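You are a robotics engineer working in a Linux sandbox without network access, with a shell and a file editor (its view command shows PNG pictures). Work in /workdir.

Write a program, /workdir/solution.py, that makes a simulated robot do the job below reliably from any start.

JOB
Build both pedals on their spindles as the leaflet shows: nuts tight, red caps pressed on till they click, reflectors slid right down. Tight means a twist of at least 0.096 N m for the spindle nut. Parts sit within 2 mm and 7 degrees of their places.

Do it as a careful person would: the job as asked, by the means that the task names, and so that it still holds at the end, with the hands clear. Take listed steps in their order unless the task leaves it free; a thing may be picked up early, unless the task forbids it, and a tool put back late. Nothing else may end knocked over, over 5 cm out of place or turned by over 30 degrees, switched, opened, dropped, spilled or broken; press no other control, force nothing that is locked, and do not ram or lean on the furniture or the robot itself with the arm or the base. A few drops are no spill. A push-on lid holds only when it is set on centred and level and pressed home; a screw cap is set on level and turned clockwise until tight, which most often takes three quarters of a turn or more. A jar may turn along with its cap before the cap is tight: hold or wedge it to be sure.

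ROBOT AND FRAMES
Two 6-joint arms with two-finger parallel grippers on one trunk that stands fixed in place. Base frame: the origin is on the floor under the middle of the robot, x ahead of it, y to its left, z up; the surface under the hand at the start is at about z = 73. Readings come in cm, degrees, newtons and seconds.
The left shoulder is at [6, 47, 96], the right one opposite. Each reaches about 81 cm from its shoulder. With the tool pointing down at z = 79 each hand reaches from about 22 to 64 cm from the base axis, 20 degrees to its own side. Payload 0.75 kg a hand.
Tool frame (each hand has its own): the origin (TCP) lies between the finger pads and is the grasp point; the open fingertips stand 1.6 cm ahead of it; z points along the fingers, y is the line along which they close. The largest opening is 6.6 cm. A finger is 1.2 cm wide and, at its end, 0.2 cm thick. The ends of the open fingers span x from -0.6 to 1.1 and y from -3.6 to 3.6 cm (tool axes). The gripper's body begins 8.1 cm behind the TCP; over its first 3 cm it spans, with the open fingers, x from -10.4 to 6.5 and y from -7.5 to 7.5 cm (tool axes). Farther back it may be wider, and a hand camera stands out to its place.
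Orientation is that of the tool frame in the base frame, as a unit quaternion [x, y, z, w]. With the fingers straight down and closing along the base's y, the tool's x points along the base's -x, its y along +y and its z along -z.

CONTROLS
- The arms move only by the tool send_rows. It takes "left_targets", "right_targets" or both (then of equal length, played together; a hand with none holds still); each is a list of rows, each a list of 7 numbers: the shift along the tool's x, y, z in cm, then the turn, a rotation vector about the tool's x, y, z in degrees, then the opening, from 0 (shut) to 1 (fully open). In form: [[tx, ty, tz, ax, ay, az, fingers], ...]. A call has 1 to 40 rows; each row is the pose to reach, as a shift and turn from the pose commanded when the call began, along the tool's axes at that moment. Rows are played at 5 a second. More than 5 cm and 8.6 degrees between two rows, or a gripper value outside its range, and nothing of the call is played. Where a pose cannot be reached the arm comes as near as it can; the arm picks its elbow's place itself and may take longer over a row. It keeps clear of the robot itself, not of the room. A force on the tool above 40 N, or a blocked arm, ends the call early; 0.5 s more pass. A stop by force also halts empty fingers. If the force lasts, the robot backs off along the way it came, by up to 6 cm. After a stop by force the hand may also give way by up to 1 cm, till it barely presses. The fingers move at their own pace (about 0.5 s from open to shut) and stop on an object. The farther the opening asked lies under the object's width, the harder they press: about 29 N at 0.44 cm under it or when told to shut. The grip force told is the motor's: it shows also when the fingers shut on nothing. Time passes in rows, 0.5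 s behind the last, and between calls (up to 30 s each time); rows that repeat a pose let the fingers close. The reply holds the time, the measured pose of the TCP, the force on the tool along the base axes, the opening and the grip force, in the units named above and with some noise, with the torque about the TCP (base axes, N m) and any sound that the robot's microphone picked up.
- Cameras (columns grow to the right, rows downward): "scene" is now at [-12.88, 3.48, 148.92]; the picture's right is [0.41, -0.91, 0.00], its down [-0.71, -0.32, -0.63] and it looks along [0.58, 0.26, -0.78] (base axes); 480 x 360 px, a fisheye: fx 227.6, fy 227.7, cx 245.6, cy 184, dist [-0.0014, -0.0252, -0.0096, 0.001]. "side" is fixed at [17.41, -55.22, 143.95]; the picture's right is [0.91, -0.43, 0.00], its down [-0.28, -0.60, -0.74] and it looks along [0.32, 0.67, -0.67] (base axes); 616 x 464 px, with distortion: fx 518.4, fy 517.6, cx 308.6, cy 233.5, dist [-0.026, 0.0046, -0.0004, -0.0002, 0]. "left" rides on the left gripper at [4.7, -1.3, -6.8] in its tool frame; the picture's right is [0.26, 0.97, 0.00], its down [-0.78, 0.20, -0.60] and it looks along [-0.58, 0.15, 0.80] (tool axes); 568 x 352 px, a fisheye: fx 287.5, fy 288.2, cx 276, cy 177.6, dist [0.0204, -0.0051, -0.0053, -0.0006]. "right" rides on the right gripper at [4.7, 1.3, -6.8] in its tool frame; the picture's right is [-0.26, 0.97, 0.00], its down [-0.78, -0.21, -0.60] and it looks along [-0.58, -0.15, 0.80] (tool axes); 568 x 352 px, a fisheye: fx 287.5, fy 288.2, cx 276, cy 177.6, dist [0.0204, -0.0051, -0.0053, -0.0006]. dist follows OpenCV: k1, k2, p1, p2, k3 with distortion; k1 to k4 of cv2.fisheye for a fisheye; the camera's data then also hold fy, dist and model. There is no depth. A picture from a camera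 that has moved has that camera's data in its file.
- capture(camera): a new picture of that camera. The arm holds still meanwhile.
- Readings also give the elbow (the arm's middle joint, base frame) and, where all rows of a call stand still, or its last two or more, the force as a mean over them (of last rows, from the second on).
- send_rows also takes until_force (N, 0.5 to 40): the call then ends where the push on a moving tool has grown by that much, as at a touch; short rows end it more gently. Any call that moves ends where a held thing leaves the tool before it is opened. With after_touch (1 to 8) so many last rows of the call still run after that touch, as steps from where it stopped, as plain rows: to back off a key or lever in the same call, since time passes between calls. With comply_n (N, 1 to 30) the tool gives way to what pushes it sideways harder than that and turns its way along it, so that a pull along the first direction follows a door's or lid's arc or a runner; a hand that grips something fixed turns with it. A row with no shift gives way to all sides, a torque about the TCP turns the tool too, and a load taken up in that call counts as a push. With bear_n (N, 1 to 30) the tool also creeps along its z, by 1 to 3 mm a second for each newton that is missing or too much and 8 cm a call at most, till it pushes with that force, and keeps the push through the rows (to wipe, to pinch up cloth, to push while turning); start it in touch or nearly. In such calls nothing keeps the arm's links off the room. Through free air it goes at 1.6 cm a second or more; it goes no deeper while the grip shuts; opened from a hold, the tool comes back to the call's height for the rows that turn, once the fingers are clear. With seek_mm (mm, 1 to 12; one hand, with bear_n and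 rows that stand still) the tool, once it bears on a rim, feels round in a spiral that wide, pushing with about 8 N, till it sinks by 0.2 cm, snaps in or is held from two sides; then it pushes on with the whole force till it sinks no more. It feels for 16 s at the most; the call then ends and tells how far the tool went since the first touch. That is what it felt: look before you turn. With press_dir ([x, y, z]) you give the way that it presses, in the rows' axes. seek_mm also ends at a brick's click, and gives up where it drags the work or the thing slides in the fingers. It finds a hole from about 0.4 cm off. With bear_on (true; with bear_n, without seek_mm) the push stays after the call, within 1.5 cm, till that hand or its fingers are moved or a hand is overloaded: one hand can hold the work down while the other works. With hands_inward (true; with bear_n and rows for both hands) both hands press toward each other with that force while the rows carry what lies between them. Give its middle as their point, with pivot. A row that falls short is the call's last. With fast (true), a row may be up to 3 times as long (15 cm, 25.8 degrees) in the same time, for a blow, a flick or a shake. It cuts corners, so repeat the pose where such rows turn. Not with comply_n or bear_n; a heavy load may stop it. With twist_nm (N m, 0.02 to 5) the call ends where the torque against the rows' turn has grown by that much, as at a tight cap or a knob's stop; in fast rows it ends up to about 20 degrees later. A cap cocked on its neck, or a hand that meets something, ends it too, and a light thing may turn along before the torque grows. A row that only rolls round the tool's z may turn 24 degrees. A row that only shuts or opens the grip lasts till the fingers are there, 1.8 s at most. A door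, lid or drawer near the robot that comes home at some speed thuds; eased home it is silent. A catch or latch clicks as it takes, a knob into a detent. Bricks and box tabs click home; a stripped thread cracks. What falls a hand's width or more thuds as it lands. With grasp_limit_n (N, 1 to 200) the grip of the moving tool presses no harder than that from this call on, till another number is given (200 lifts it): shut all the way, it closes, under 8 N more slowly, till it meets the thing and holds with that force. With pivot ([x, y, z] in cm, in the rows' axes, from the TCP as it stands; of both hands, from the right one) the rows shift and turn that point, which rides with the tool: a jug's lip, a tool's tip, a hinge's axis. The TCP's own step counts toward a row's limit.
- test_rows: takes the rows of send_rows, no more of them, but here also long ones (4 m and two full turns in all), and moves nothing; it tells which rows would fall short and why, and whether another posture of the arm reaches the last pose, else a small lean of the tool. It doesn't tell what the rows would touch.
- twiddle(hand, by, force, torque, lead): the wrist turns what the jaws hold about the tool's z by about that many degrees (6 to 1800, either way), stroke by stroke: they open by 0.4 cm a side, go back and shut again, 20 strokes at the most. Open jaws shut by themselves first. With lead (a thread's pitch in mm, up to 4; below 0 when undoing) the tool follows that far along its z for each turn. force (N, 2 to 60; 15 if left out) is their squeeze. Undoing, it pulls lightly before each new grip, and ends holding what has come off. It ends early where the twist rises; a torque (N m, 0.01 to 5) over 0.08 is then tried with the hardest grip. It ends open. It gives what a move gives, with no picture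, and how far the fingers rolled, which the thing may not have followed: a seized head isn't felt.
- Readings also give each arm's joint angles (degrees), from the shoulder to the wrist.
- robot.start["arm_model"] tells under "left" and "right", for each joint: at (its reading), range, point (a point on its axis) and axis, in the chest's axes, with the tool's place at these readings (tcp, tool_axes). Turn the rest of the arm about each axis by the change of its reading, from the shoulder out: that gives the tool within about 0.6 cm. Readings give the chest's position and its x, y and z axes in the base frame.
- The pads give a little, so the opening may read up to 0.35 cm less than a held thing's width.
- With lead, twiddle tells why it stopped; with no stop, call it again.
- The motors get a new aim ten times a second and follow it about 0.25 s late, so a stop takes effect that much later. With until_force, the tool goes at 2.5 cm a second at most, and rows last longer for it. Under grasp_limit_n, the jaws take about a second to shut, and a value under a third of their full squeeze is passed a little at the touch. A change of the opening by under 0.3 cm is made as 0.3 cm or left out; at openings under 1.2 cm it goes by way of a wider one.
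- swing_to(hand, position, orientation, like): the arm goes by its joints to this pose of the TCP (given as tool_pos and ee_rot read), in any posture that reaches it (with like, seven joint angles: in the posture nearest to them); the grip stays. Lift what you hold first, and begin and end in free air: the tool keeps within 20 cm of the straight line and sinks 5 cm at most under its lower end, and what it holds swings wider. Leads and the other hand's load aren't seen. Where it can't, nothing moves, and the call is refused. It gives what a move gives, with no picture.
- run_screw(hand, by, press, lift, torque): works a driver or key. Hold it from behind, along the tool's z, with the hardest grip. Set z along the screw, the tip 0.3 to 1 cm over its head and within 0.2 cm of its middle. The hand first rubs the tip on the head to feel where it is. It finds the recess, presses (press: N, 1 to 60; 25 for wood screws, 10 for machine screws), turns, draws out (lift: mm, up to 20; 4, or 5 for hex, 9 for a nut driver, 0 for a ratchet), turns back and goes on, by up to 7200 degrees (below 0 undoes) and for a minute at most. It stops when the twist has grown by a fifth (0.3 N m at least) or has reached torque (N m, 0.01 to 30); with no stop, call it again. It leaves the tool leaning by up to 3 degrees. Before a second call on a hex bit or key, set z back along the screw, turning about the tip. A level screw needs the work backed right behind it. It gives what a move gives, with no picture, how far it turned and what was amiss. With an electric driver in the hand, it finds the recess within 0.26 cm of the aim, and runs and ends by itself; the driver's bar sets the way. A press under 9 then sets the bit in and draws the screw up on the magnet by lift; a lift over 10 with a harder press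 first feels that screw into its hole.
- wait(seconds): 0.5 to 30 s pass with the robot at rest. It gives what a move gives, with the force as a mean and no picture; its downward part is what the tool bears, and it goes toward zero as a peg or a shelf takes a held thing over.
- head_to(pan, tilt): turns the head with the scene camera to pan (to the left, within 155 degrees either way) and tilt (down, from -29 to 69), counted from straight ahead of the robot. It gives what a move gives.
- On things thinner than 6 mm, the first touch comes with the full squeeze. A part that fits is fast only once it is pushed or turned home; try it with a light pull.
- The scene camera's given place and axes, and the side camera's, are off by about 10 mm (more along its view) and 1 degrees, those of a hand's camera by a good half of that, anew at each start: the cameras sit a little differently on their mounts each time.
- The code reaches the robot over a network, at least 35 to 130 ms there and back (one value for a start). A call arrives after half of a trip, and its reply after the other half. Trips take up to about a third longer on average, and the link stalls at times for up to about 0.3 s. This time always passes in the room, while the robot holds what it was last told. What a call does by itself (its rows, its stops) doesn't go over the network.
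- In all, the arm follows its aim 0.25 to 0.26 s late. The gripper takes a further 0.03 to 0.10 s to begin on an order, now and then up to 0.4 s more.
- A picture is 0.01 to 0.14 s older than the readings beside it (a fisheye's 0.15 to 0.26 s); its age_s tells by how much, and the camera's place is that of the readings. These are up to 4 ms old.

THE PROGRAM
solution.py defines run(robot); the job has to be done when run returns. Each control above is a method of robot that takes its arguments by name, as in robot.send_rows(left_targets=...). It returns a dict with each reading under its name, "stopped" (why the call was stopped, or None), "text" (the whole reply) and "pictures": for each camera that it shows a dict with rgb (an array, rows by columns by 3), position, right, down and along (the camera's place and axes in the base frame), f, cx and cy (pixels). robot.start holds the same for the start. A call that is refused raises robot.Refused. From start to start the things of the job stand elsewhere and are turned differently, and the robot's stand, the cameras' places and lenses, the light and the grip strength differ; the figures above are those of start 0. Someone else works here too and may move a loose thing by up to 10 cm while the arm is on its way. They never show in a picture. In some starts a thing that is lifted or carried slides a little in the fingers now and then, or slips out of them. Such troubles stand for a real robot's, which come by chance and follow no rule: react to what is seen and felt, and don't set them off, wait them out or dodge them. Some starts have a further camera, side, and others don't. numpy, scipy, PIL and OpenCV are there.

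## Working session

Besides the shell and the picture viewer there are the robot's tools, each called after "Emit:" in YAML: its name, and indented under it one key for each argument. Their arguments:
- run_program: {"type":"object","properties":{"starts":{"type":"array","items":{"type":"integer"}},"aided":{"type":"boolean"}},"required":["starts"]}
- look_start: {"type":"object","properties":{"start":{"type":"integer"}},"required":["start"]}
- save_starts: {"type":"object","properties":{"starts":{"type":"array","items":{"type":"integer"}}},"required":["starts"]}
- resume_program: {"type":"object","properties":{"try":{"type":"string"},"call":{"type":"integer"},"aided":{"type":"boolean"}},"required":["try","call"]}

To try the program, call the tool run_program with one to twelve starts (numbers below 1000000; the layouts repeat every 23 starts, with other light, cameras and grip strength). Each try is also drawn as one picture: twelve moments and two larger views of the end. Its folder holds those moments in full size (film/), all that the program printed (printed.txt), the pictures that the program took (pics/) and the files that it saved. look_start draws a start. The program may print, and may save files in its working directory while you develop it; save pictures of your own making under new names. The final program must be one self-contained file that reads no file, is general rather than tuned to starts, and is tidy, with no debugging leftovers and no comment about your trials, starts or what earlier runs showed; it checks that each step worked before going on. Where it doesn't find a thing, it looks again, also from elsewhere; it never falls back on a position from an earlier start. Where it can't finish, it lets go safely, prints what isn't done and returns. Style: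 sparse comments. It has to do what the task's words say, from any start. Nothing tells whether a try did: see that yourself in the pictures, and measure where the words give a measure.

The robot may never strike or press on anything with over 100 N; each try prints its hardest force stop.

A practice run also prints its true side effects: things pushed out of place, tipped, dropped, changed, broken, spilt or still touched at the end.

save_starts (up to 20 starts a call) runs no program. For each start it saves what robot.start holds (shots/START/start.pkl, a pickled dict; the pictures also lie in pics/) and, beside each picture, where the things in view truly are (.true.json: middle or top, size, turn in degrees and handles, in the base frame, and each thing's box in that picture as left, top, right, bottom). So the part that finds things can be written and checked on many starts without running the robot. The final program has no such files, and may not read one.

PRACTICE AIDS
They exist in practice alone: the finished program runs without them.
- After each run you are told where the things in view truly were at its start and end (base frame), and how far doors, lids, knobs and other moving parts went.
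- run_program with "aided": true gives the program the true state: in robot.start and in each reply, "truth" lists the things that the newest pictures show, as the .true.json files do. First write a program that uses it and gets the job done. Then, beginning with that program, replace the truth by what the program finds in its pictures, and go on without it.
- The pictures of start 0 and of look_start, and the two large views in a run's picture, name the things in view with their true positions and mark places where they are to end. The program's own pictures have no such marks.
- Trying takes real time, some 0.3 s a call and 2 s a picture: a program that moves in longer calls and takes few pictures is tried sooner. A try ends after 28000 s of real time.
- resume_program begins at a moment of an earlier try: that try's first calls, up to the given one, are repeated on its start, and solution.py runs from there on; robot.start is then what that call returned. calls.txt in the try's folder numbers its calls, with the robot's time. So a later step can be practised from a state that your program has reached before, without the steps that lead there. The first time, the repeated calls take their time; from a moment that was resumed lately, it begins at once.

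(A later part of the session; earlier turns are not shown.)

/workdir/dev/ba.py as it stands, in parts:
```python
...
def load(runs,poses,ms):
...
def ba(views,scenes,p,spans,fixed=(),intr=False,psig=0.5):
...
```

```bash
cd /workdir; cat src/a_geom.py src/b_view.py src/c_shapes.py src/d_fingers.py
```

```text
"""Builds a pair of pedals on their spindles: bodies, bearings, nuts, caps, reflectors.

Lengths are in cm, angles in degrees. Poses are 4x4 matrices in the board's frame, whose origin
lies on the board under the middle of the spindle holder. The arms' readings are too coarse for
these fits, so each picture of a hand camera is matched against a model of the parts.
"""
import itertools

import cv2
import numpy as np
from scipy import ndimage
from scipy.spatial.transform import Rotation

DEG = np.pi / 180
EX, EY, EZ = np.eye(3)
HANDS = ("left", "right")


def rx(a):
    c, s = np.cos(a * DEG), np.sin(a * DEG)
    return np.array([[1, 0, 0], [0, c, -s], [0, s, c]])


def ry(a):
    c, s = np.cos(a * DEG), np.sin(a * DEG)
    return np.array([[c, 0, s], [0, 1, 0], [-s, 0, c]])


def rz(a):
    c, s = np.cos(a * DEG), np.sin(a * DEG)
    return np.array([[c, -s, 0], [s, c, 0], [0, 0, 1]])


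def rot(vector):
    return cv2.Rodrigues(np.asarray(vector, float) * DEG)[0]


def rotvec(R):
    return Rotation.from_matrix(R).as_rotvec() / DEG


def pose(p=(0, 0, 0), R=None):
    M = np.eye(4)
    M[:3, 3] = p
    if R is not None:
        M[:3, :3] = R
    return M


def inv(M):
    return pose(-M[:3, :3].T @ M[:3, 3], M[:3, :3].T)


def apply(M, points):
    return np.asarray(points, float) @ M[:3, :3].T + M[:3, 3]


def step(x):
    """The pose for a shift x[:3] and a rotation vector x[3:]."""
    return pose(x[:3], rot(x[3:]))


def unstep(M):
    return np.r_[M[:3, 3], rotvec(M[:3, :3])]


def norm(v):
    return np.linalg.norm(v, axis=-1)


def unit(v):
    return v / np.maximum(norm(v), 1e-12)[..., None]


def wrap(a, period=360):
    return (a + period / 2) % period - period / 2


def heading(v):
    return np.arctan2(v[1], v[0]) / DEG


def angle(a, b):
    return np.arccos(np.clip(unit(a) @ unit(b), -1, 1)) / DEG


def swing(a, b):
    """The shortest rotation that takes direction a to direction b."""
    axis = np.cross(a, b)
    if norm(axis) < 1e-9:
        axis = np.cross(a, EY if abs(a[1]) < 0.9 else EX)
    return rot(unit(axis) * angle(a, b))


def about(point, R):
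    return pose(point - R @ point, R)


def aim(azimuth, tilt, flip):
    """Tool axes with level jaws, tilted from straight down; flip puts the camera on top."""
    return rz(azimuth) @ ry(180 - tilt) @ rz(180 if flip else 0)


GAMMA = float(__import__('os').environ.get('GAM',2.2))


class View:
    """One picture, with the lens model and the camera's pose."""

    def __init__(self, picture):
        self.rgb = picture["rgb"].astype(np.float32)
        self.f = np.array([picture["f"], picture.get("fy", picture["f"])])
        self.c = np.array([picture["cx"], picture["cy"]])
        self.k = np.asarray(picture.get("dist", np.zeros(4)))[:4]
        self.size = np.array(self.rgb.shape[1::-1])
        axes = np.array([picture["right"], picture["down"], picture["along"]]).T
        self.told = pose(picture["position"], Rotation.from_matrix(axes).as_matrix())
        self.pose = self.told
        self.light = (self.rgb / 255) ** GAMMA
        self.tone = tone(cv2.GaussianBlur(self.rgb, (0, 0), 0.8))
        self.hidden = np.zeros(self.rgb.shape[:2], bool)

    def _bend(self, t):
        t2 = t * t
        return 1 + t2 * (self.k[0] + t2 * (self.k[1] + t2 * (self.k[2] + t2 * self.k[3])))

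    def pixels(self, X):
        r = np.maximum(np.hypot(X[..., 0], X[..., 1]), 1e-9)
        t = np.arctan2(r, X[..., 2])
        return X[..., :2] * (t * self._bend(np.minimum(t, 1.3)) / r)[..., None] * self.f + self.c

    def rays(self, uv):
        x = (np.asarray(uv, float) - self.c) / self.f
        bent = np.maximum(norm(x), 1e-9)
        t = bent
        for _ in range(4):
            t = bent / self._bend(np.minimum(t, 1.3))
        return np.concatenate([x * (np.sin(t) / bent)[..., None], np.cos(t)[..., None]], -1)

    def project(self, points):
        return self.pixels(apply(inv(self.pose), points))

    def at_height(self, uv, z):
        d = self.rays(uv) @ self.pose[:3, :3].T
        return self.pose[:3, 3] + d * ((z - self.pose[2, 3]) / np.minimum(d[..., 2], -1e-3))[..., None]

    def shows(self, uv, margin=4):
        inside = np.all((uv >= margin) & (uv <= self.size - 1 - margin), -1)
        inside &= norm((uv - self.c) / self.f) < 1.04
        ij = np.clip(np.round(uv), 0, self.size - 1).astype(int)
        return inside & ~self.hidden[ij[..., 1], ij[..., 0]]

    def normals(self, X, tangent):
        """Pixels of edge points, the edge's normal there, and the pixels per cm along it."""
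        uv = self.pixels(X)
        along = (self.pixels(X + 0.01 * tangent) - uv) / 0.01
        return uv, unit(along)[:, ::-1] * [-1, 1], norm(along)

    def slopes(self, X, normal):
        """How far an edge moves along its normal for each cm that its point moves."""
        uv = self.pixels(X)
        return np.stack([np.sum((self.pixels(X + 0.001 * e) - uv) * normal, 1) for e in np.eye(3)], 1) / 0.001

    def profiles(self, image, uv, normal, offsets):
        line = uv[:, None] + offsets[..., None] * normal[:, None]
        side = normal[:, None, ::-1] * [1, -1]
        taps = [(line + s * side).astype(np.float32) for s in (-1.3, 0, 1.3)]
        return sum(cv2.remap(image, t, None, cv2.INTER_LINEAR, borderMode=cv2.BORDER_REPLICATE) for t in taps) / 3

    def edges(self, uv, normal, change, span):
        """Searches along each normal for the expected change of tone: offsets, and which were found."""
        offsets = np.arange(-span - 2, span + 3, dtype=float)
        size = norm(change)
        level = np.einsum("nkc,nc->nk", self.profiles(self.tone, uv, normal, offsets[None]), unit(change))
        rise = (level[:, 4:] - level[:, :-4]) / size[:, None]
        offsets = offsets[2:-2]
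        peak = np.zeros(rise.shape, bool)
        peak[:, 1:-1] = (rise[:, 1:-1] >= rise[:, :-2]) & (rise[:, 1:-1] > rise[:, 2:])
        peak &= self.shows(uv[:, None] + offsets[:, None] * normal[:, None], 2)
        score = np.where(peak, np.minimum(rise, 0.6 + 0.1 * rise) * (1 - 0.5 * (offsets / span) ** 2), 0)
        best = score.argmax(1)
        found = score.max(1) > 0.14
        at = offsets[best]
        taps = np.arange(-2.5, 2.6, 0.5)
        for _ in range(3):
            rgb = self.profiles(self.light, uv, normal, at[:, None] + taps)
            rise = np.einsum("nkc,nc->nk", np.diff(rgb, axis=1), unit(rgb[:, -2:].sum(1) - rgb[:, :2].sum(1)))
            weight = np.maximum(rise, 0) * np.hanning(len(taps) + 3)[2:-2] + 1e-9
            at = at + np.clip(1.5 * (weight @ (taps[1:] - 0.25)) / weight.sum(1), -1, 1)
        return at, found & (np.abs(at - offsets[best]) < 2.2)


def tone(rgb):
    """Two colour ratios and the brightness, on a log scale: light and shade change them little."""
    r, g, b = np.moveaxis(np.log(np.asarray(rgb, np.float32) + 14), -1, 0)
    return np.stack([1.5 * (r - g), g - b, 0.5 * g], -1)


def robust(residual, scale):
    return 1 / (1 + (residual / scale) ** 2) ** 2


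COLOURS = {
    "table": (160, 160, 145), "wood": (222, 175, 112), "green": (85, 122, 103), "paper": (238, 230, 212),
    "peg": (135, 95, 52), "black": (40, 38, 36), "grey": (62, 60, 58), "bore": (14, 13, 12),
    "steel": (140, 133, 122), "blue": (72, 92, 150), "brass": (190, 138, 42), "red": (165, 28, 26),
    "amber": (205, 100, 16), "slate": (48, 52, 40), "rim": (130, 95, 50), "shine": (205, 200, 195), "none": (0, 0, 0),
}
STUFF = {name: i for i, name in enumerate(COLOURS)}
TONES = tone(list(COLOURS.values()))
TABLE = -1.2


class Shape:
    """A box or an upright cylinder. Its top may look different, also in rings: (radius, stuff)."""

    def __init__(self, centre, half, is_round, stuff, top=None, rings=(), traced=True):
        self.centre, self.half, self.round = np.array(centre, float), np.array(half, float), is_round
        self.stuff, self.top, self.rings, self.traced = STUFF[stuff], STUFF[top or stuff], rings, traced

    def outline(self):
        """Points on the edges in units of the half sizes, their tangents and their spacing."""
        parts = []
        if self.round:
            circles = [(1, 1), (1, -1)] + [(r / self.half[0], 1) for r, _ in self.rings]
            for r, z in circles:
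                n = int(12 + 50 * r * self.half[0])
                a = np.arange(n) * 2 * np.pi / n
                parts.append(np.c_[r * np.cos(a), r * np.sin(a), np.full(n, z), -np.sin(a), np.cos(a), 0 * a,
                                   np.full(n, 2 * np.pi * r * self.half[0] / n)])
            return np.vstack(parts)
        for axis, s1, s2 in itertools.product(range(3), (-1, 1), (-1, 1)):
            n = int(min(2 * self.half[axis] / 0.12, 12 + 2 * self.half[axis] / 0.3)) + 1
            row = np.zeros((n, 7))
            row[:, axis] = (np.arange(n) + 0.5) / n * 2 - 1
            row[:, (axis + 1) % 3], row[:, (axis + 2) % 3] = s1, s2
            row[:, 3 + axis], row[:, 6] = 1, 2 * self.half[axis] / n
            parts.append(row)
        return np.vstack(parts)

    def flanks(self, eye):
        """The two lines along which a cylinder's side is seen edge-on."""
        d = eye[:2] - self.centre[:2]
        if not self.round or norm(d) <= self.half[0] * 1.05:
            return np.zeros((0, 7))
        n = int(2 * self.half[2] / 0.12) + 1
        a = np.repeat(heading(d) * DEG + np.arccos(self.half[0] / norm(d)) * np.array([-1, 1]), n)
        z = np.tile((np.arange(n) + 0.5) / n * 2 - 1, 2)
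        return np.c_[np.cos(a), np.sin(a), z, 0 * a, 0 * a, 1 + 0 * a, 0 * a + 2 * self.half[2] / n]

    def hit(self, eye, rays):
        """Distance along each ray to this shape (inf for a miss) and the stuff met there."""
        o = eye - self.centre
        d = np.where(np.abs(rays) < 1e-9, 1e-9, rays)
        t1, t2 = (-self.half - o) / d, (self.half - o) / d
        near, far = np.minimum(t1, t2), np.maximum(t1, t2)
        if self.round:
            a = d[:, 0] ** 2 + d[:, 1] ** 2
            b = (d[:, :2] @ o[:2]) / a
            root = b * b - (o[:2] @ o[:2] - self.half[0] ** 2) / a
            width = np.where(root > 0, np.sqrt(np.abs(root)), -np.inf)
            near[:, 0] = near[:, 1] = -b - width
            far[:, 0] = far[:, 1] = -b + width
        t = near.max(1)
        t = np.where((t < far.min(1)) & (t > 0), t, np.inf)
        stuff = np.full(len(t), self.stuff)
        if o[2] > self.half[2]:
            on_top = near[:, 2] >= near[:, :2].max(1)
            stuff[on_top] = self.top
            for r, name in self.rings:
                stuff[on_top & (norm(o[:2] + near[:, 2:] * d[:, :2]) < r)] = STUFF[name]
        return t, stuff

    def distance(self, points):
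        q = np.abs(points - self.centre)
        q = np.stack([norm(q[..., :2]) - self.half[0], q[..., 2] - self.half[2]], -1) if self.round else q - self.half
        return norm(np.maximum(q, 0)) + np.minimum(q.max(-1), 0)


def box(xs, ys, zs, stuff, **looks):
    spans = np.array([xs, ys, zs], float)
    return Shape(spans.mean(1), np.abs(spans[:, 1] - spans[:, 0]) / 2, False, stuff, **looks)


def cylinder(x, y, radius, zs, stuff, **looks):
    return Shape((x, y, np.mean(zs)), (radius, radius, (zs[1] - zs[0]) / 2), True, stuff, **looks)


class Model:
    def __init__(self, shapes):
        self.shapes = shapes
        self.outlines = [s.outline() if s.traced else np.zeros((0, 7)) for s in shapes]
        self.centres = np.array([s.centre for s in shapes])
        self.halves = np.array([s.half for s in shapes])
        self.radius = np.max(norm(self.centres) + norm(self.halves))

    def edge_points(self, eye):
        rows = [np.vstack([o, s.flanks(eye)]) if s.traced else o for s, o in zip(self.shapes, self.outlines)]
        owner = np.repeat(np.arange(len(rows)), [len(r) for r in rows])
        rows = np.vstack(rows)
        return self.centres[owner] + rows[:, :3] * self.halves[owner], rows[:, 3:6], rows[:, 6], owner

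    def distance(self, points):
        return np.min([s.distance(points) for s in self.shapes], 0)


class Thing:
    def __init__(self, kind, model, M):
        self.kind, self.model, self.pose = kind, model, M

    @property
    def at(self):
        return self.pose[:3, 3]

    @property
    def axis(self):
        return self.pose[:3, 2]


def cast(things, eye, rays):
    """Distance to the first thing on each ray, its stuff and its index; the table lies behind all."""
    depth = (TABLE - eye[2]) / np.minimum(rays[:, 2], -1e-3)
    stuff, which = np.zeros(len(rays), int), np.full(len(rays), -1)
    for i, thing in enumerate(things):
        o, d = apply(inv(thing.pose), eye), rays @ thing.pose[:3, :3]
        to = thing.model.centres - o
        close = (d @ to.T) ** 2 > np.sum(to * to, 1) - np.sum(thing.model.halves ** 2, 1)
        for shape, mask in zip(thing.model.shapes, close.T):
            rows = np.flatnonzero(mask)
            if len(rows):
                t, s = shape.hit(o, d[rows])
                first = t < depth[rows]
                rows = rows[first]
                depth[rows], stuff[rows], which[rows] = t[first], s[first], i
    return depth, stuff, which


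def visible_edges(view, thing, things, gap):
    """The thing's edge points that part two stuffs in this view, with the change of tone across them."""
    eye, R = view.pose[:3, 3], view.pose[:3, :3]
    points, tangents, spacing, owner = thing.model.edge_points(apply(inv(thing.pose), eye))
    M = inv(view.pose) @ thing.pose
    X = apply(M, points)
    uv, normal, scale = view.normals(X, tangents @ M[:3, :3].T)
    count = np.floor(np.cumsum(np.minimum(spacing * scale / gap, 1)))
    keep = np.flatnonzero((np.diff(count, prepend=0) > 0) & view.shows(uv) & (scale * norm(X) > 60))
    X, uv, normal = X[keep], uv[keep], normal[keep]
    probes = uv + np.array([-2.2, -0.15, 0.15, 2.2])[:, None, None] * normal
    depth, stuff, _ = cast(things, eye, view.rays(probes.reshape(-1, 2)) @ R.T)
    depth, stuff = depth.reshape(4, -1), stuff.reshape(4, -1)
    good = (stuff[1] != stuff[2]) & (stuff[0] == stuff[1]) & (stuff[2] == stuff[3])
    good &= np.all(stuff != STUFF["none"], 0) & (np.abs(depth[1:3].min(0) - norm(X)) < 0.1 + 0.012 * norm(X))
    return points[keep][good], tangents[keep][good], (TONES[stuff[2]] - TONES[stuff[1]])[good], owner[keep][good]


class Match:
    """Edge points of one thing and where a view shows them."""

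    def __init__(self, view, thing, things, gap=4):
        self.view, self.thing = view, thing
        self.points, self.tangents, self.change, self.owner = visible_edges(view, thing, things, gap)
        self.found = np.zeros(len(self.points), bool)
        self.uv = self.normal = np.zeros((len(self.points), 2))

    def search(self, span):
        if len(self.points):
            M = inv(self.view.pose) @ self.thing.pose
            uv, self.normal, _ = self.view.normals(apply(M, self.points), self.tangents @ M[:3, :3].T)
            offset, self.found = self.view.edges(uv, self.normal, self.change, span)
            self.uv = uv + offset[:, None] * self.normal
        return self

    def misses(self):
        X = apply(inv(self.view.pose) @ self.thing.pose, self.points[self.found])
        return np.sum((self.uv[self.found] - self.view.pixels(X)) * self.normal[self.found], 1)

    def camera_slopes(self):
        X = apply(inv(self.view.pose) @ self.thing.pose, self.points[self.found])
        g = self.view.slopes(X, self.normal[self.found])
        return -np.c_[g, np.cross(X, g) * DEG]

    def thing_slopes(self):
        M = inv(self.view.pose) @ self.thing.pose
        g = self.view.slopes(apply(M, self.points[self.found]), self.normal[self.found]) @ M[:3, :3]
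        return np.c_[g, np.cross(self.points[self.found], g) * DEG]

    def agreeing(self, within=1.2):
        return int(np.sum(np.abs(self.misses()) < within))


# Outline of the +y finger with shut jaws, in tool axes: back of the finger, its tip and its far edge.
FINGER_EDGES = np.array([[[0.944, 0.243, 1.543], [1.685, 1.892, -2.2]],
                         [[0.75, 0.0, 1.6], [0.1, 0.0, 1.6]],
                         [[-0.114, 0.01, 1.4], [-2.106, 0.569, -4.014]]])
FINGER_INWARD = np.array([[0.1, -0.3, -0.5], [0, 0.1, -0.5], [0.3, 0.3, 0]])
FINGER_LUMPS = [np.array(lump) for lump in (
    [[0.95, 0, 1.6], [0.95, 0.22, 1.6], [-0.05, 0, 1.6], [-0.05, 0.22, 1.6], [1.95, 0.5, -3.6], [1.95, 2.5, -3.6],
     [-3.1, 0.85, -6.7], [-3.1, 3.0, -6.7]],
    [[x, y, z] for x, z in ((1.9, -3.5), (2.55, -4.3), (2.6, -5.0), (1.9, -6.6), (-3.1, -6.6)) for y in (0.6, 3.1)])]


def finger_mask(view, mount, width):
    mask = np.zeros(view.hidden.shape, np.uint8)
    share = np.linspace(0, 1, 7)[:, None, None, None]
    for side, lump in itertools.product((1, -1), FINGER_LUMPS):
        corners = apply(inv(mount), (lump + [0, width / 2, 0]) * [1, side, 1])
        uv = view.pixels(corners[:, None] * share + corners[None] * (1 - share)).reshape(-1, 2)
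        cv2.fillConvexPoly(mask, cv2.convexHull(np.round(uv).astype(np.int32)), 1)
    return cv2.dilate(mask, np.ones((5, 5), np.uint8)) > 0


def finger_edges(view, mount, width):
    rows = []
    for side in (1, -1):
        for (a, b), inward, n in zip(FINGER_EDGES, FINGER_INWARD, (24, 6, 30)):
            if n == 24 or side * mount[1, 3] < width / 2 - 0.1:
                points = a + (b - a) * np.linspace(0.03, 1, n)[:, None] + [0, width / 2, 0]
                rows.append(np.stack([points, np.tile(unit(b - a), (n, 1)), np.tile(inward, (n, 1))], 1) * [1, side, 1])
    rows, M = np.vstack(rows), inv(mount)
    X = apply(M, rows[:, 0])
    uv, normal, _ = view.normals(X, rows[:, 1] @ M[:3, :3].T)
    inward = view.pixels(apply(M, rows[:, 0] + 0.1 * rows[:, 2])) - uv
    return X, uv, normal * np.sign(np.sum(inward * normal, 1))[:, None]


def fit_mount(shots, told):
    """The camera's true place on the tool, from the fingers' outlines in (view, width) pairs."""
    def contrast(mount):
        _, uv, normal = finger_edges(shots[0][0], mount, shots[0][1])
        across = (uv[:, None] + normal[:, None] * np.array([[-4], [4]])).astype(np.float32)
        level = cv2.remap(light, across, None, cv2.INTER_LINEAR, borderMode=cv2.BORDER_REPLICATE)
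        return np.minimum(level[:, 0] - level[:, 1], 0.5).sum()

    light = cv2.GaussianBlur(shots[0][0].tone[..., 2], (0, 0), 3)
    grid = itertools.product(np.arange(-1.4, 1.5, 0.2), np.arange(-1.2, 1.3, 0.2), np.arange(-2.1, 2.2, 0.3))
    mount = max((pose(shift) @ told for shift in grid), key=contrast)
    prior = np.diag(4 / np.array([0.8, 0.8, 0.8, 0.6, 0.6, 0.6]) ** 2)
    for span in (14, 10, 8, 6, 4, 4, 3, 3):
        slopes, misses = [], []
        for view, width in shots:
            X, uv, normal = finger_edges(view, mount, width)
            offset, found = view.edges(uv, normal, np.tile([0, 0, -0.6], (len(uv), 1)), span)
            g = view.slopes(X[found], normal[found])
            slopes.append(-np.c_[g, np.cross(X[found], g) * DEG])
            misses.append(offset[found])
        x, left = solve(np.vstack(slopes), np.concatenate(misses), prior, unstep(inv(told) @ mount), span)
        mount = mount @ step(x)
    return mount, np.mean(np.abs(left) < 0.7)


def solve(J, misses, prior, offset, span):
    """A robust least-squares step; offset is how far the estimate lies from the prior's middle."""
    x = np.zeros(J.shape[1])
    for scale in np.geomspace(2 * span, max(1.2, span / 3), 6):
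        w = robust(misses - J @ x, scale)
        x = np.linalg.solve(J.T @ (J * w[:, None]) + prior, J.T @ (w * misses) - prior @ offset)
    return x, misses - J @ x
```

```bash
cd /workdir; cat dev/lib.py dev/pm.py dev/kin.py dev/ba.py dev/mont.py dev/zoom.py dev/t3.py; python -c "
import pickle;d=pickle.load(open('dev/ba.pkl','rb'));print(type(d), d[0] if isinstance(d,tuple) else d.keys())"
```

```text
import glob,pickle,sys,time
for _f in sorted(glob.glob('/workdir/src/*.py')): exec(compile(open(_f).read(),_f,'exec'))
np.set_printoptions(precision=3,suppress=True,linewidth=200)
def rpose(r,h): return pose(r[h+'_tool_pos'],Rotation.from_quat(r[h+'_ee_rot']).as_matrix())
from lib import *
P0=dict(hh=1.0,ys=5.25,sr=0.4,tip=10.8,hexr=0.8,hexh=1.9,colr=0.7,colh=2.2,px=7.5,py=21.0,pr=0.42,ph=2.2,bpr=0.6,
 stx=1.2,sty=0.8,sth=1.3,lx0=-17.2,lx1=-15.3,ly=3.8,hx=4.5,hy=10.5,bx0=-17.5,bx1=13.5,by=40,
 hubr=1.25,hubh=6.55,spr=1.12,barw=0.75,bt0=5.0,bt1=6.0,bb1=1.0,bb0=0.0,ex0=3.2,ex1=3.5,ex2=4.35,ew=0.95,et=6.0,eb=0.0,sw=0.75,lw=0.5,lx=4.15,wx=3.0,borer=0.45,
 rt=0.3,rw=0.7,nr=0.9,nh=0.9,ni=0.45,cr=1.3,ch=2.2,br=0.95,b1=0.84,b2=0.58,b3=0.42)
def models(p):
    g=type('P',(),p)
    sh=[box((g.bx0,g.bx1),(-g.by,g.by),(TABLE,0),'rim',top='wood'),box((-g.hx,g.hx),(-g.hy,g.hy),(0,g.hh),'slate',top='green'),box((g.lx0,g.lx1),(-g.ly,g.ly),(0,0.02),'paper')]
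    for s in (1,-1):
        sh+=[cylinder(0,s*g.ys,g.sr,(g.colh,9.7),'none'),cylinder(0,s*g.ys,g.sr,(9.7,g.tip),'steel'),cylinder(0,s*g.ys,g.hexr,(g.hh,g.hexh),'steel'),cylinder(0,s*g.ys,g.colr,(g.hexh,g.colh),'steel'),
             cylinder(g.px,s*g.py,g.pr,(0,g.ph),'peg'),cylinder(-3,s*16.5,g.bpr,(0,.8),'peg')]
        for y in (24.5,30): sh.append(box((-4-g.stx,-4+g.stx),(s*y-g.sty,s*y+g.sty),(0,g.sth),'peg'))
    b=[cylinder(0,0,g.hubr,(0,g.hubh),'black'),cylinder(0,0,g.spr,(g.hubh,7),'black')]
    for s in (1,-1):
        b+=[box((s*1,s*g.ex0),(-g.barw,g.barw),(g.bt0,g.bt1),'black'),box((s*1,s*g.ex0),(-g.barw,g.barw),(g.bb0,g.bb1),'black'),
            box((s*g.wx,s*g.ex1),(-g.ew,g.ew),(g.eb,g.et),'black'),box((s*g.ex1,s*g.ex2),(-g.ew,g.ew),(g.eb,g.eb+.3),'black')]
        for t in (1,-1): b+=[box((s*g.ex1,s*g.lx),(t*g.sw,t*g.ew),(g.eb,g.et),'black'),box((s*g.lx,s*g.ex2),(t*g.lw,t*g.ew),(g.eb,g.et),'black')]
    return {'jig':Model(sh),'pedal body':Model(b),'amber reflector':Model([box((-g.rt,g.rt),(-g.rw,g.rw),(0,5.6),'amber')]),
      'spindle nut':Model([cylinder(0,0,g.nr,(0,g.nh),'brass',rings=((g.ni,'none'),))]),'dust cap':Model([cylinder(0,0,g.cr,(0,g.ch),'red')]),
      'pedal bearing':Model([cylinder(0,0,g.br,(0,.6),'none',top='shine',rings=((g.b1,'blue'),(g.b2,'shine'),(g.b3,'none')))])}
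NOM={'left':pose([4.74,-1.26,-6.76],Rotation.from_matrix([[.2553,-.7752,-.577],[.9669,.205,.1525],[0,-.5967,.8024]]).as_matrix()),
     'right':pose([4.74,1.26,-6.76],Rotation.from_matrix([[-.2553,-.7752,-.577],[.9669,-.205,-.1525],[0,-.5967,.8024]]).as_matrix())}
def truth_things(truth,ms):
    y0=np.mean([t['centre'][1] for t in truth if t['name']=='pedal bearing']); O=np.array([58.5,y0,74.2]); out=[Thing('jig',ms['jig'],np.eye(4))]
    for t in truth:
        if t['name'] in ms and t['tilt'] in (0,180):
            out.append(Thing(t['name'],ms[t['name']],pose(np.array(t['centre'])-O-[0,0,t['size'][2]/2],rz(t['yaw']))))
            out[-1].pose[2,3]=t['foot_top_z'][0]-74.2
    return out,O
def track(v,things,spans,sig=(2,2,2,4,4,4)):
    P=v.pose; prior=np.diag(1/np.array(sig,float)**2)*4
    for span in spans:
        ms=[Match(v,t,things).search(span) for t in things]
        x,left=solve(np.vstack([m.camera_slopes() for m in ms]),np.concatenate([m.misses() for m in ms]),prior,unstep(inv(P)@v.pose),span)
        v.pose=v.pose@step(x)
    return ms
def draw(v,ms,s=1):
    im=v.rgb[...,::-1].astype(np.uint8).copy(); im[cv2.morphologyEx(v.hidden.astype(np.uint8),cv2.MORPH_GRADIENT,np.ones((2,2)))>0]=(255,0,255)
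    im=cv2.resize(im,None,fx=s,fy=s,interpolation=cv2.INTER_CUBIC)
    for m in ms:
        uv=v.project(apply(m.thing.pose,m.points)); e=np.full(len(uv),9.); e[m.found]=np.abs(m.misses())
        for p,a in zip(uv,e): cv2.circle(im,(int((p[0]+.5)*s),int((p[1]+.5)*s)),1,(0,255,0) if a<.8 else (255,0,0) if a>8 else (0,0,255),-1)
    return im
def sheet(ims,cols,fn='/tmp/a.png'):
    H=max(i.shape[0] for i in ims);W=max(i.shape[1] for i in ims); M=np.zeros(((len(ims)+cols-1)//cols*H,cols*W,3),np.uint8)
    for k,i in enumerate(ims): M[k//cols*H:k//cols*H+i.shape[0],k%cols*W:k%cols*W+i.shape[1]]=i
    cv2.imwrite(fn,M)

def wire(v,things,box_,s,gam=.7):
    x0,y0,x1,y1=box_; im=(255*(v.rgb[y0:y1,x0:x1,::-1]/255.)**gam).astype(np.uint8); im=cv2.resize(im,None,fx=s,fy=s,interpolation=cv2.INTER_CUBIC)
    for t in things:
        eye=v.pose[:3,3]; P=apply(t.pose,t.model.edge_points(apply(inv(t.pose),eye))[0]); d,_,_=cast(things,eye,unit(P-eye))
        for p in (v.project(P[d>norm(P-eye)-.1])+.5-[x0,y0])*s:
            if 0<=p[0]<im.shape[1] and 0<=p[1]<im.shape[0]: cv2.circle(im,(int(p[0]),int(p[1])),1,(255,255,0),-1)
    return im
def around(v,P,r):
    u=v.project(np.array(P,float)).astype(int); u=np.clip(u,r,v.size-r); return (u[0]-r,u[1]-r,u[0]+r,u[1]+r)
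import numpy as np, pickle
from scipy.spatial.transform import Rotation as Rot
D=np.pi/180
def rx(a): c,s=np.cos(a*D),np.sin(a*D); return np.array([[1,0,0],[0,c,-s],[0,s,c]])
def ry(a): c,s=np.cos(a*D),np.sin(a*D); return np.array([[c,0,s],[0,1,0],[-s,0,c]])
def rz(a): c,s=np.cos(a*D),np.sin(a*D); return np.array([[c,-s,0],[s,c,0],[0,0,1]])
def rv(v): return Rot.from_rotvec(np.asarray(v,float)*D).as_matrix()
def lg(R): return Rot.from_matrix(R).as_rotvec()/D
def T(R,p):
    M=np.eye(4); M[:3,:3]=R; M[:3,3]=p; return M
def inv(M): return T(M[:3,:3].T,-M[:3,:3].T@M[:3,3])
def orient(az,tilt,flip=False): return rz(az)@ry(180-tilt)@(rz(180) if flip else np.eye(3))
SG={'left':-1,'right':1}
SH={'left':np.array([6,47,96.]),'right':np.array([6,-47,96.])}
UP=np.array([5.955,0,30.]); FORE=30.0; HAND=19.97
LO=np.array([-175,-104,2,-175,-105,-175.]); HI=np.array([175,70,178,175,126,175.])
def fk(h,q):
    s=SG[h]; A=rz(s*q[0]); e=SH[h]+A@ry(q[1])@UP; B=A@ry(q[1]+q[2]-90); w=e+B[:,0]*FORE
    R=B@rx(s*q[3])@ry(q[4])@rx(s*q[5])@ry(90)
    return T(R,w+HAND*R[:,2])
def ik(h,M):
    s=SG[h]; w=M[:3,3]-HAND*M[:3,2]-SH[h]
    az=np.arctan2(w[1],w[0])/D; r=np.hypot(w[0],w[1]); d=np.linalg.norm(w); L=np.linalg.norm(UP)
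    if d>L+FORE-1e-6: return []
    a=np.arccos((L*L+d*d-FORE**2)/(2*L*d))/D; b=np.arccos((FORE**2+d*d-L*L)/(2*FORE*d))/D
    el=np.arctan2(w[2],r)/D
    q1=90-(el+a)-np.arctan2(UP[0],UP[2])/D; q2=(b-el)+90-q1
    W=(rz(az)@ry(q1+q2-90)).T@M[:3,:3]@ry(-90)
    out=[]
    for sg in (1,-1):
        p=sg*np.arccos(np.clip(W[0,0],-1,1))/D
        r4=np.arctan2(sg*W[1,0],-sg*W[2,0])/D; r6=np.arctan2(sg*W[0,1],sg*W[0,2])/D
        q=np.array([s*az,q1,q2,s*r4,p,s*r6])
        if np.all(q>=LO) and np.all(q<=HI): out.append(q)
    return out
def reach(h,M): return np.linalg.norm(M[:3,3]-HAND*M[:3,2]-SH[h])
def pose(r,h): return T(Rot.from_quat(r[h+'_ee_rot']).as_matrix(),r[h+'_tool_pos'])
def joints(r,h): return np.array(r[h+'_joint angles'])[[0,1,3,4,5,6]]
def q7(q): return [float(v) for v in (q[0],q[1],0,q[2],q[3],q[4],q[5])]
def azim(h,p): return np.arctan2(p[1]-SH[h][1],p[0]-SH[h][0])/D
def campose(p): return T(np.array([p['right'],p['down'],p['along']]).T,p['position'])
from pm import *
import json,os
def load(runs,poses,ms):
    views=[];scenes={}
    for run in runs:
        log=pickle.load(open(run+'/log.pkl','rb'))
        truth=log[0][1].get('truth') or json.load(open('/workdir/shots/0/pics/000_left.true.json'))['things']
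        scenes[run]=truth_things(truth,ms)[0]
        for r,h,i,mount,P,q in poses:
            if r==run:
                e=log[i]; v=View(e[2]); v.hidden=finger_mask(v,mount,e[1][h+'_width']); v.pose=P; v.run=run; v.h=h; v.i=i; v.mount=mount; v.r=e[1]; views.append(v)
    return views,scenes
def ba(views,scenes,p,spans,fixed=(),intr=False,psig=0.5):
    names=[k for k in p if k not in fixed]; N=len(names)
    objs=[t for s in scenes.values() for t in s if t.kind in ('pedal body','spindle nut','dust cap')]
    oi={id(t):N+4+3*k for k,t in enumerate(objs)}; V0=N+4+3*len(objs); NT=V0+6*len(views)
    for span in spans:
        ms=models(p); dm=[]
        for k in names:
            q=dict(p); q[k]+=1e-3; m2=models(q); dm.append({a:((m2[a].centres-ms[a].centres)/1e-3,(m2[a].halves-ms[a].halves)/1e-3) for a in ms})
        for s in scenes.values():
            for t in s: t.model=ms[t.kind]
        blocks=[]
        for j,v in enumerate(views):
            for t in scenes[v.run]:
                m=Match(v,t,scenes[v.run]).search(span); f=m.found
                if f.sum()==0: continue
                r=m.misses(); G=m.thing_slopes(); o=m.owner[f]; u=(m.points[f]-t.model.centres[o])/t.model.halves[o]
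                Jp=np.stack([np.sum(G[:,:3]*(d[t.kind][0][o]+u*d[t.kind][1][o]),1) for d in dm],1)
                x=(m.uv[f]-v.c); n=m.normal[f]; rad=np.sum(x*n,1); Ji=np.c_[rad*.01,n,rad*.01*np.sum((x/v.f)**2,1)]
                cols=list(range(N+4))+list(range(V0+6*j,V0+6*j+6)); J=np.c_[Jp,Ji,m.camera_slopes()]
                if id(t) in oi: cols+=list(range(oi[id(t)],oi[id(t)]+3)); J=np.c_[J,G[:,[0,1,5]]]
                blocks.append((np.array(cols),J,r,t.kind))
        x=np.zeros(NT); pr=np.r_[np.full(N,1/psig**2),np.full(4,1 if intr else 1e9),np.tile([100,100,1],len(objs)),np.full(6*len(views),.5)]
        for sc in np.geomspace(2*span,max(1.2,span/3),5):
            H=np.diag(pr); b=np.zeros(NT)
            for c,J,r,_ in blocks:
                w=robust(r-J@x[c],sc); H[np.ix_(c,c)]+=J.T@(J*w[:,None]); b[c]+=J.T@(w*r)
            x=np.linalg.solve(H,b)
        for k,d in zip(names,x): p[k]+=float(np.clip(d,-.4,.4))
        for t in objs: d=x[oi[id(t)]:][:3]; t.pose=t.pose@step([d[0],d[1],0,0,0,d[2]])
        for j,v in enumerate(views):
            v.pose=v.pose@step(x[V0+6*j:][:6])
        if intr: print('intr',x[N:N+4])
        print(span,{k:round(float(np.median(np.abs(np.concatenate([r-J@x[c] for c,J,r,kk in blocks if kk==k])))),2) for k in ms},flush=True)
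    sd=np.sqrt(np.diag(np.linalg.inv(H))[:N]); print(' '.join(f'{k}={p[k]:.3f}'+('?' if s>.02 else '') for k,s in zip(names,sd)))
    return p
if __name__=='__main__':
    p=dict(P0); p.update(ys=6.2,hh=1.2,stx=1.3,sty=0.86,sth=0.9,py=21.4,hexr=.85,hexh=2.0,colr=.9,colh=2.6,hubr=1.22,spr=1.07,bt0=5.4,bt1=6.07,bb1=1.07,bb0=.38,ex1=3.6,ew=1.1,eb=.35,wx=3.25,ly=4.5,lx0=-17,nh=.8)
    poses=pickle.load(open('/tmp/poses.pkl','rb')); views,scenes=load(sorted({o[0] for o in poses}),poses,models(p))
    p=ba(views,scenes,p,(10,6,4,3,3),intr='I' in os.environ,fixed=('by','ni','b1','b2','b3','bx0','bx1','borer','tip','ex0','hexr','hexh','nh'))
    pickle.dump((p,[(v.run,v.h,v.i,v.mount,v.pose,1) for v in views],{r:[t.pose for t in s] for r,s in scenes.items()}),open('ba.pkl','wb'))
    V={(v.run[-1],v.i):v for v in views}; sc=scenes['/workdir/runs/004_start0']; B=[t for t in sc if t.kind=='pedal body']; ims=[]
    for i,P,r in [(4,(0,-6.2,2.5),40),(21,(0,-6.2,6),40),(6,(0,-6.2,10),40),(31,(0,6.2,2.5),40),(23,(-3,-16.5,1.4),40),(4,(7.5,-21.4,1),40),(25,(-4,-24.5,3),40),(8,(-4,-24.5,1),40),(12,(-11.5,-16.5,.5),40),(18,apply(B[1].pose,(0,0,7)),40),(18,apply(B[1].pose,(3.8,0,6)),40),(32,apply(B[0].pose,(0,0,6.5)),40)]:
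        v=V['0',i]; ims.append(wire(v,sc,around(v,P,r),4))
    sheet(ims,4)
import sys, cv2, numpy as np
# usage: mont.py out scale cols files... ; file may carry :x0,y0,x1,y1
out, sc, cols = sys.argv[1], float(sys.argv[2]), int(sys.argv[3])
ims=[]
for a in sys.argv[4:]:
    f,*c=a.split(':'); im=cv2.imread(f)
    if c:
        x0,y0,x1,y1=map(int,c[0].split(',')); im=im[y0:y1,x0:x1]
    im=cv2.resize(im,None,fx=sc,fy=sc,interpolation=cv2.INTER_CUBIC if sc>1 else cv2.INTER_AREA)
    cv2.putText(im,f.split('/')[-1][:-4],(4,14),0,0.45,(0,255,255),1)
    ims.append(im)
H=max(i.shape[0] for i in ims);W=max(i.shape[1] for i in ims)
rows=(len(ims)+cols-1)//cols
M=np.zeros((rows*H,cols*W,3),np.uint8)
for k,i in enumerate(ims): M[k//cols*H:k//cols*H+i.shape[0],k%cols*W:k%cols*W+i.shape[1]]=i
cv2.imwrite(out,M)
import sys,cv2,numpy as np
# zoom.py out scale gamma cols file:x0,y0,x1,y1 ...   (with pixel grid ticks)
out,s,gam,cols=sys.argv[1],float(sys.argv[2]),float(sys.argv[3]),int(sys.argv[4]); ims=[]
for a in sys.argv[5:]:
    f,c=a.split(':'); x0,y0,x1,y1=map(int,c.split(','))
    im=(255*(cv2.imread(f)[y0:y1,x0:x1]/255.)**gam).astype(np.uint8)
    im=cv2.resize(im,None,fx=s,fy=s,interpolation=cv2.INTER_CUBIC)
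    st=20 if s>=2 else 40
    for x in range((x0//st+1)*st,x1,st):
        for y in range((y0//st+1)*st,y1,st): cv2.circle(im,(int((x-x0+.5)*s),int((y-y0+.5)*s)),1,(255,255,0),-1)
        if x%(2*st)==0: cv2.putText(im,str(x),(int((x-x0)*s)-12,12),0,.4,(255,0,0),1)
    for y in range((y0//st+1)*st,y1,st): cv2.putText(im,str(y),(0,int((y-y0)*s)+4),0,.4,(255,0,0),1)
    ims.append(im)
H=max(i.shape[0] for i in ims);W=max(i.shape[1] for i in ims)
M=np.zeros(((len(ims)+cols-1)//cols*H,cols*W,3),np.uint8)
for k,i in enumerate(ims): M[k//cols*H:k//cols*H+i.shape[0],k%cols*W:k%cols*W+i.shape[1]]=i
cv2.imwrite(out,M)
from pm import *
import kin
def jac(h,q):
    M=kin.fk(h,q); J=[]
    for i in range(6):
        d=q.copy(); d[i]+=1e-3; N=kin.fk(h,d); J.append(np.r_[(N[:3,3]-M[:3,3])/100/(1e-3*DEG),rotvec(N[:3,:3]@M[:3,:3].T)/1e-3])
    return np.array(J).T
for run in sorted(glob.glob('/workdir/runs/00[45]_*')):
    log=pickle.load(open(run+'/log.pkl','rb'))
    for h in HANDS:
        E=[];Tq=[];Q=[]
        for e in log[1:]:
            if e[0]!=h or e[3] is None: continue
            qr=kin.joints(e[1],h); qc=min(kin.ik(h,e[3]),key=lambda q:norm(q-qr))
            E.append(qc-qr); Tq.append(jac(h,qr).T@np.r_[e[1][h+'_force'],e[1][h+'_moment']]); Q.append(qr)
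        E=np.array(E);Tq=np.array(Tq)
        fits=[np.polyfit(E[:,i],Tq[:,i],1) for i in range(6)]
        print(run[-6:],h[0],'Nm/deg',np.array([f[0] for f in fits]),'off',np.array([f[1] for f in fits]),'res',np.array([np.std(Tq[:,i]-np.polyval(fits[i],E[:,i])) for i in range(6)]))
        if run[-1]=='0' and h=='right':
            for a,b,c in list(zip(E,Tq,Q))[:14]: print(np.round(c),np.round(a,2),np.round(b,2))
<class 'tuple'> {'hh': 1.3946027643996093, 'ys': 6.193574233450773, 'sr': 0.3820688654776035, 'tip': 10.8, 'hexr': 0.85, 'hexh': 2.0, 'colr': 0.8945361176485157, 'colh': 2.7468827998435916, 'px': 7.5580539043965995, 'py': 21.5423548662259, 'pr': 0.5509240225333744, 'ph': 2.0800779309488564, 'bpr': 0.7111789731285122, 'stx': 1.313117633885832, 'sty': 0.8831631705523029, 'sth': 1.35010443846493, 'lx0': -16.974543956011676, 'lx1': -15.308907100165792, 'ly': 4.509873279509246, 'hx': 4.5187416820183905, 'hy': 10.446490211440269, 'bx0': -17.5, 'bx1': 13.5, 'by': 40, 'hubr': 1.2474103449154734, 'hubh': 6.452916827362887, 'spr': 1.112236114907619, 'barw': 0.7937246313544041, 'bt0': 5.400088764276692, 'bt1': 6.103740029927324, 'bb1': 1.121008938046298, 'bb0': 0.3247048087793051, 'ex0': 3.2, 'ex1': 3.6200830811731812, 'ex2': 4.352858220202392, 'ew': 1.1464888407694505, 'et': 6.112826471346584, 'eb': 0.3042308626423354, 'sw': 0.6907963767827261, 'lw': 0.5212498051726725, 'lx': 4.343834670005706, 'wx': 3.2476128141618537, 'borer': 0.45, 'rt': 0.2628653792022934, 'rw': 0.6615506812353551, 'nr': 0.8808862289187318, 'nh': 0.8, 'ni': 0.45, 'cr': 1.297328729668013, 'ch': 2.018134532001241, 'br': 0.8928813881495217, 'b1': 0.84, 'b2': 0.58, 'b3': 0.42}
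```

View /workdir/start0/pics/000_scene.png

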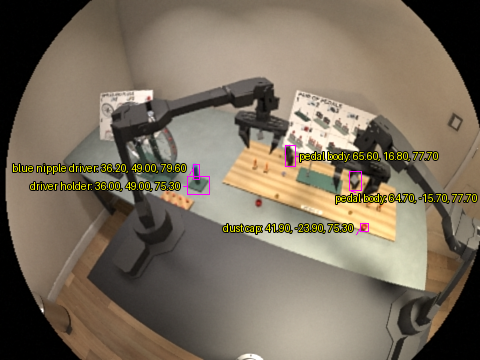

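```bash
cd /workdir; ls runs runs/005_start1 | head -60; python -c "
import pickle;s=pickle.load(open('shots/0/start.pkl','rb'));print(s.keys());print(s['arm_model']); print(s['text'])"; cat shots/0/pics/*scene*.true.json 2>/dev/null | head -c 3000; ls shots/0 shots/0/*
```

```text
runs:
003_start0
004_start0
005_start1
005_start2
005_start3
005_start7

runs/005_start1:
calls.txt
film
film.png
log.pkl
pics
printed.txt
solution.py
dict_keys(['stopped', 'text', 'time', 'left_tool_pos', 'left_ee_rot', 'left_force', 'left_moment', 'left_width', 'left_grip_force', 'left_joint angles', 'left_elbow', 'right_tool_pos', 'right_ee_rot', 'right_force', 'right_moment', 'right_width', 'right_grip_force', 'right_joint angles', 'right_elbow', 'chest position', 'chest axes', 'head pan, tilt', 'pictures', 'arm_model'])
{'left': {'at': [40.55, 7.32, 0.0, 83.0, -0.05, 90.46, 40.49], 'range': [[-175.0, 175.0], [-104.0, 70.0], [0.0, 0.0], [2.0, 178.0], [-175.0, 175.0], [-105.0, 126.0], [-175.0, 175.0]], 'point': [[6.0, 47.0, -4.8], [6.0, 47.0, 0.0], [6.0, 47.0, 0.0], [13.39, 40.67, 29.0], [28.59, 27.67, 28.89], [36.19, 21.17, 28.83], [36.08, 21.27, 18.36]], 'axis': [[0.0, 0.0, -1.0], [0.6501, 0.7598, 0.0], [0.0, 0.0, 0.0], [0.6501, 0.7598, 0.0], [-0.7598, 0.6501, 0.0055], [0.6501, 0.7598, 0.0008], [0.0097, -0.0094, 0.9999]], 'slides': [False, False, False, False, False, False, False], 'tcp': [36.0, 21.36, 8.86], 'tool_axes': [[-1.0, 0.0002, 0.0089], [0.0003, 1.0, 0.0094], [-0.0089, 0.0094, -0.9999]]}, 'right': {'at': [61.27, 23.02, 0.0, 56.84, 0.01, 100.87, 61.13], 'range': [[-175.0, 175.0], [-104.0, 70.0], [0.0, 0.0], [2.0, 178.0], [-175.0, 175.0], [-105.0, 126.0], [-175.0, 175.0]], 'point': [[6.0, -47.0, -4.81], [6.0, -47.0, 0.0], [6.0, -47.0, 0.0], [14.28, -31.91, 25.28], [23.74, -14.64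, 28.8], [28.47, -6.01, 30.56], [28.41, -6.13, 20.09]], 'axis': [[0.0, 0.0, 1.0], [-0.8769, 0.4807, 0.0], [0.0, 0.0, 0.0], [-0.8769, 0.4807, 0.0], [0.4732, 0.8632, 0.1759], [-0.8769, 0.4807, 0.0001], [-0.0063, -0.0112, -0.9999]], 'slides': [False, False, False, False, False, False, False], 'tcp': [28.35, -6.23, 10.59], 'tool_axes': [[-1.0, -0.0017, 0.0055], [-0.0017, 0.9999, -0.0112], [-0.0055, -0.0112, -0.9999]]}}
time: 0.0
left_tool_pos: [36.01, 21.35, 104.87]
left_ee_rot: [0.0, 1.0, 0.004, -0.004]
left_force: [0.2, -0.1, -0.1]
left_moment: [0.03, 0.0, -0.01]
left_width: 6.6
left_grip_force: 0.0
left_joint angles: [40.6, 7.3, 0.0, 83.0, 0.0, 90.5, 40.5]
left_elbow: [13.39, 40.69, 125.0]
right_tool_pos: [28.37, -6.23, 106.58]
right_ee_rot: [-0.001, 1.0, -0.005, -0.003]
right_force: [-0.1, -0.2, -0.2]
right_moment: [0.02, 0.04, -0.02]
right_width: 6.6
right_grip_force: 0.0
right_joint angles: [61.3, 23.0, 0.0, 56.8, 0.0, 100.9, 61.1]
right_elbow: [14.3, -31.91, 121.27]
chest position: [-0.0, 0.01, 95.99]
chest axes: [[1.0, 0.0, 0.0], [0.0, 1.0, 0.0], [0.0, 0.0, 1.0]]
head pan, tilt: [24.0, 50.9]
{"time_s": 0.0, "things": [{"name": "pedal body", "centre": [65.6, 16.8, 77.7], "size": [8.7, 2.5, 7.0], "yaw": 28.0, "tilt": 0, "foot_top_z": [74.2, 81.2], "box": [285, 145, 295, 166]}, {"name": "pedal bearing", "centre": [55.5, 16.0, 75.3], "size": [1.9, 1.9, 0.6], "yaw": -90.0, "tilt": 0, "foot_top_z": [75.0, 75.6]}, {"name": "amber reflector", "centre": [54.5, 24.0, 77.0], "size": [0.6, 1.4, 5.6], "yaw": -90.0, "tilt": 0, "foot_top_z": [74.2, 79.8]}, {"name": "amber reflector", "centre": [54.5, 29.5, 77.0], "size": [0.6, 1.4, 5.6], "yaw": -90.0, "tilt": 0, "foot_top_z": [74.2, 79.8]}, {"name": "pedal body", "centre": [64.7, -15.7, 77.7], "size": [8.7, 2.5, 7.0], "yaw": 19.0,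 "tilt": 0, "foot_top_z": [74.2, 81.2], "box": [349, 171, 361, 190]}, {"name": "pedal bearing", "centre": [55.5, -17.0, 75.3], "size": [1.9, 1.9, 0.6], "yaw": -90.0, "tilt": 0, "foot_top_z": [75.0, 75.6]}, {"name": "amber reflector", "centre": [54.5, -25.0, 77.0], "size": [0.6, 1.4, 5.6], "yaw": -90.0, "tilt": 0, "foot_top_z": [74.2, 79.8]}, {"name": "amber reflector", "centre": [54.5, -30.5, 77.0], "size": [0.6, 1.4, 5.6], "yaw": -90.0, "tilt": 0, "foot_top_z": [74.2, 79.8]}, {"name": "spindle nut", "centre": [42.9, 14.9, 74.6], "size": [1.8, 1.8, 0.9], "yaw": 28.0, "tilt": 0, "foot_top_z": [74.2, 75.1]}, {"name": "dust cap", "centre": [36.8, 20.6, 74.1], "size": [2.6, 2.6, 2.2], "yaw": -153.0, "tilt": 180, "foot_top_z": [73.0, 75.2]}, {"name": "spindle nut", "centre": [47.0, -17.0, 74.6], "size": [1.8, 1.8, 0.9], "yaw": -90.0, "tilt": 0, "foot_top_z": [74.2, 75.1]}, {"name": "dust cap", "centre": [41.9, -23.9, 75.3], "size": [2.6, 2.6, 2.2], "yaw": -177.0, "tilt": 0, "foot_top_z": [74.2, 76.4], "box": [360, 223, 368, 231]}, {"name": "blue nipple driver", "centre": [36.2, 49.0, 79.6], "size": [2.4, 2.2, 10.8], "yaw": -90.0, "tilt": 2, "foot_top_z": [74.2, 85.0], "box": [193, 164, 199, 179]}, {"name": "rim plug", "centre": [25.3, 47.6, 75.2], "size": [1.0, 1.0, 0.8], "yaw": -90.0, "tilt": 0, "foot_top_z": [74.8, 75.6]}, {"name": "driver holder", "centre": [36.0, 49.0, 75.3], "size": [7.0, 7.0, 4.6], "yaw": -90.0, "tilt": 0, "foot_top_z": [73.0, 77.6], "box": [187, 176, 209, 194]}, {"name": "rim plug", "centre": [21.7, 47.6, 75.2], "size": [1.0, 1.0, 0.8], "yaw": -90.0, "tilt": 0, "foot_top_z": [74.8, 75.6]}]}shots/0/start.pkl

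shots/0:
pics
start.pkl

shots/0/pics:
000_left.json
000_left.png
000_left.true.json
000_right.json
000_right.png
000_right.true.json
000_scene.json
000_scene.png
000_scene.true.json
000_side.json
000_side.png
000_side.true.json
```

```bash
cd /workdir; ls runs/003_start0/pics runs/004_start0/pics | head -80; ls pics; python dev/mont.py /tmp/a.png 0.55 4 runs/004_start0/pics/*right*.png
```

```text
runs/003_start0/pics:
000_left.json
000_left.png
000_right.json
000_right.png
000_scene.json
000_scene.png
000_side.json
000_side.png
005_left.json
005_left.png
008_right.json
008_right.png
010_left.json
010_left.png
012_right.json
012_right.png
013_side.json
013_side.png
014_scene.json
014_scene.png

runs/004_start0/pics:
000_left.json
000_left.png
000_right.json
000_right.png
000_scene.json
000_scene.png
000_side.json
000_side.png
003_right.json
003_right.png
008_right.json
008_right.png
013_right.json
013_right.png
018_right.json
018_right.png
022_right.json
022_right.png
027_right.json
027_right.png
032_right.json
032_right.png
037_right.json
037_right.png
041_right.json
041_right.png
046_right.json
046_right.png
051_right.json
051_right.png
056_right.json
056_right.png
060_right.json
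060_right.png
065_right.json
065_right.png
070_right.json
070_right.png
075_right.json
075_right.png
079_right.json
079_right.png
084_right.json
084_right.png
089_right.json
089_right.png
093_right.json
093_right.png
098_right.json
098_right.png
103_right.json
103_right.png
108_right.json
108_right.png
112_right.json
112_right.png
117_right.json
```

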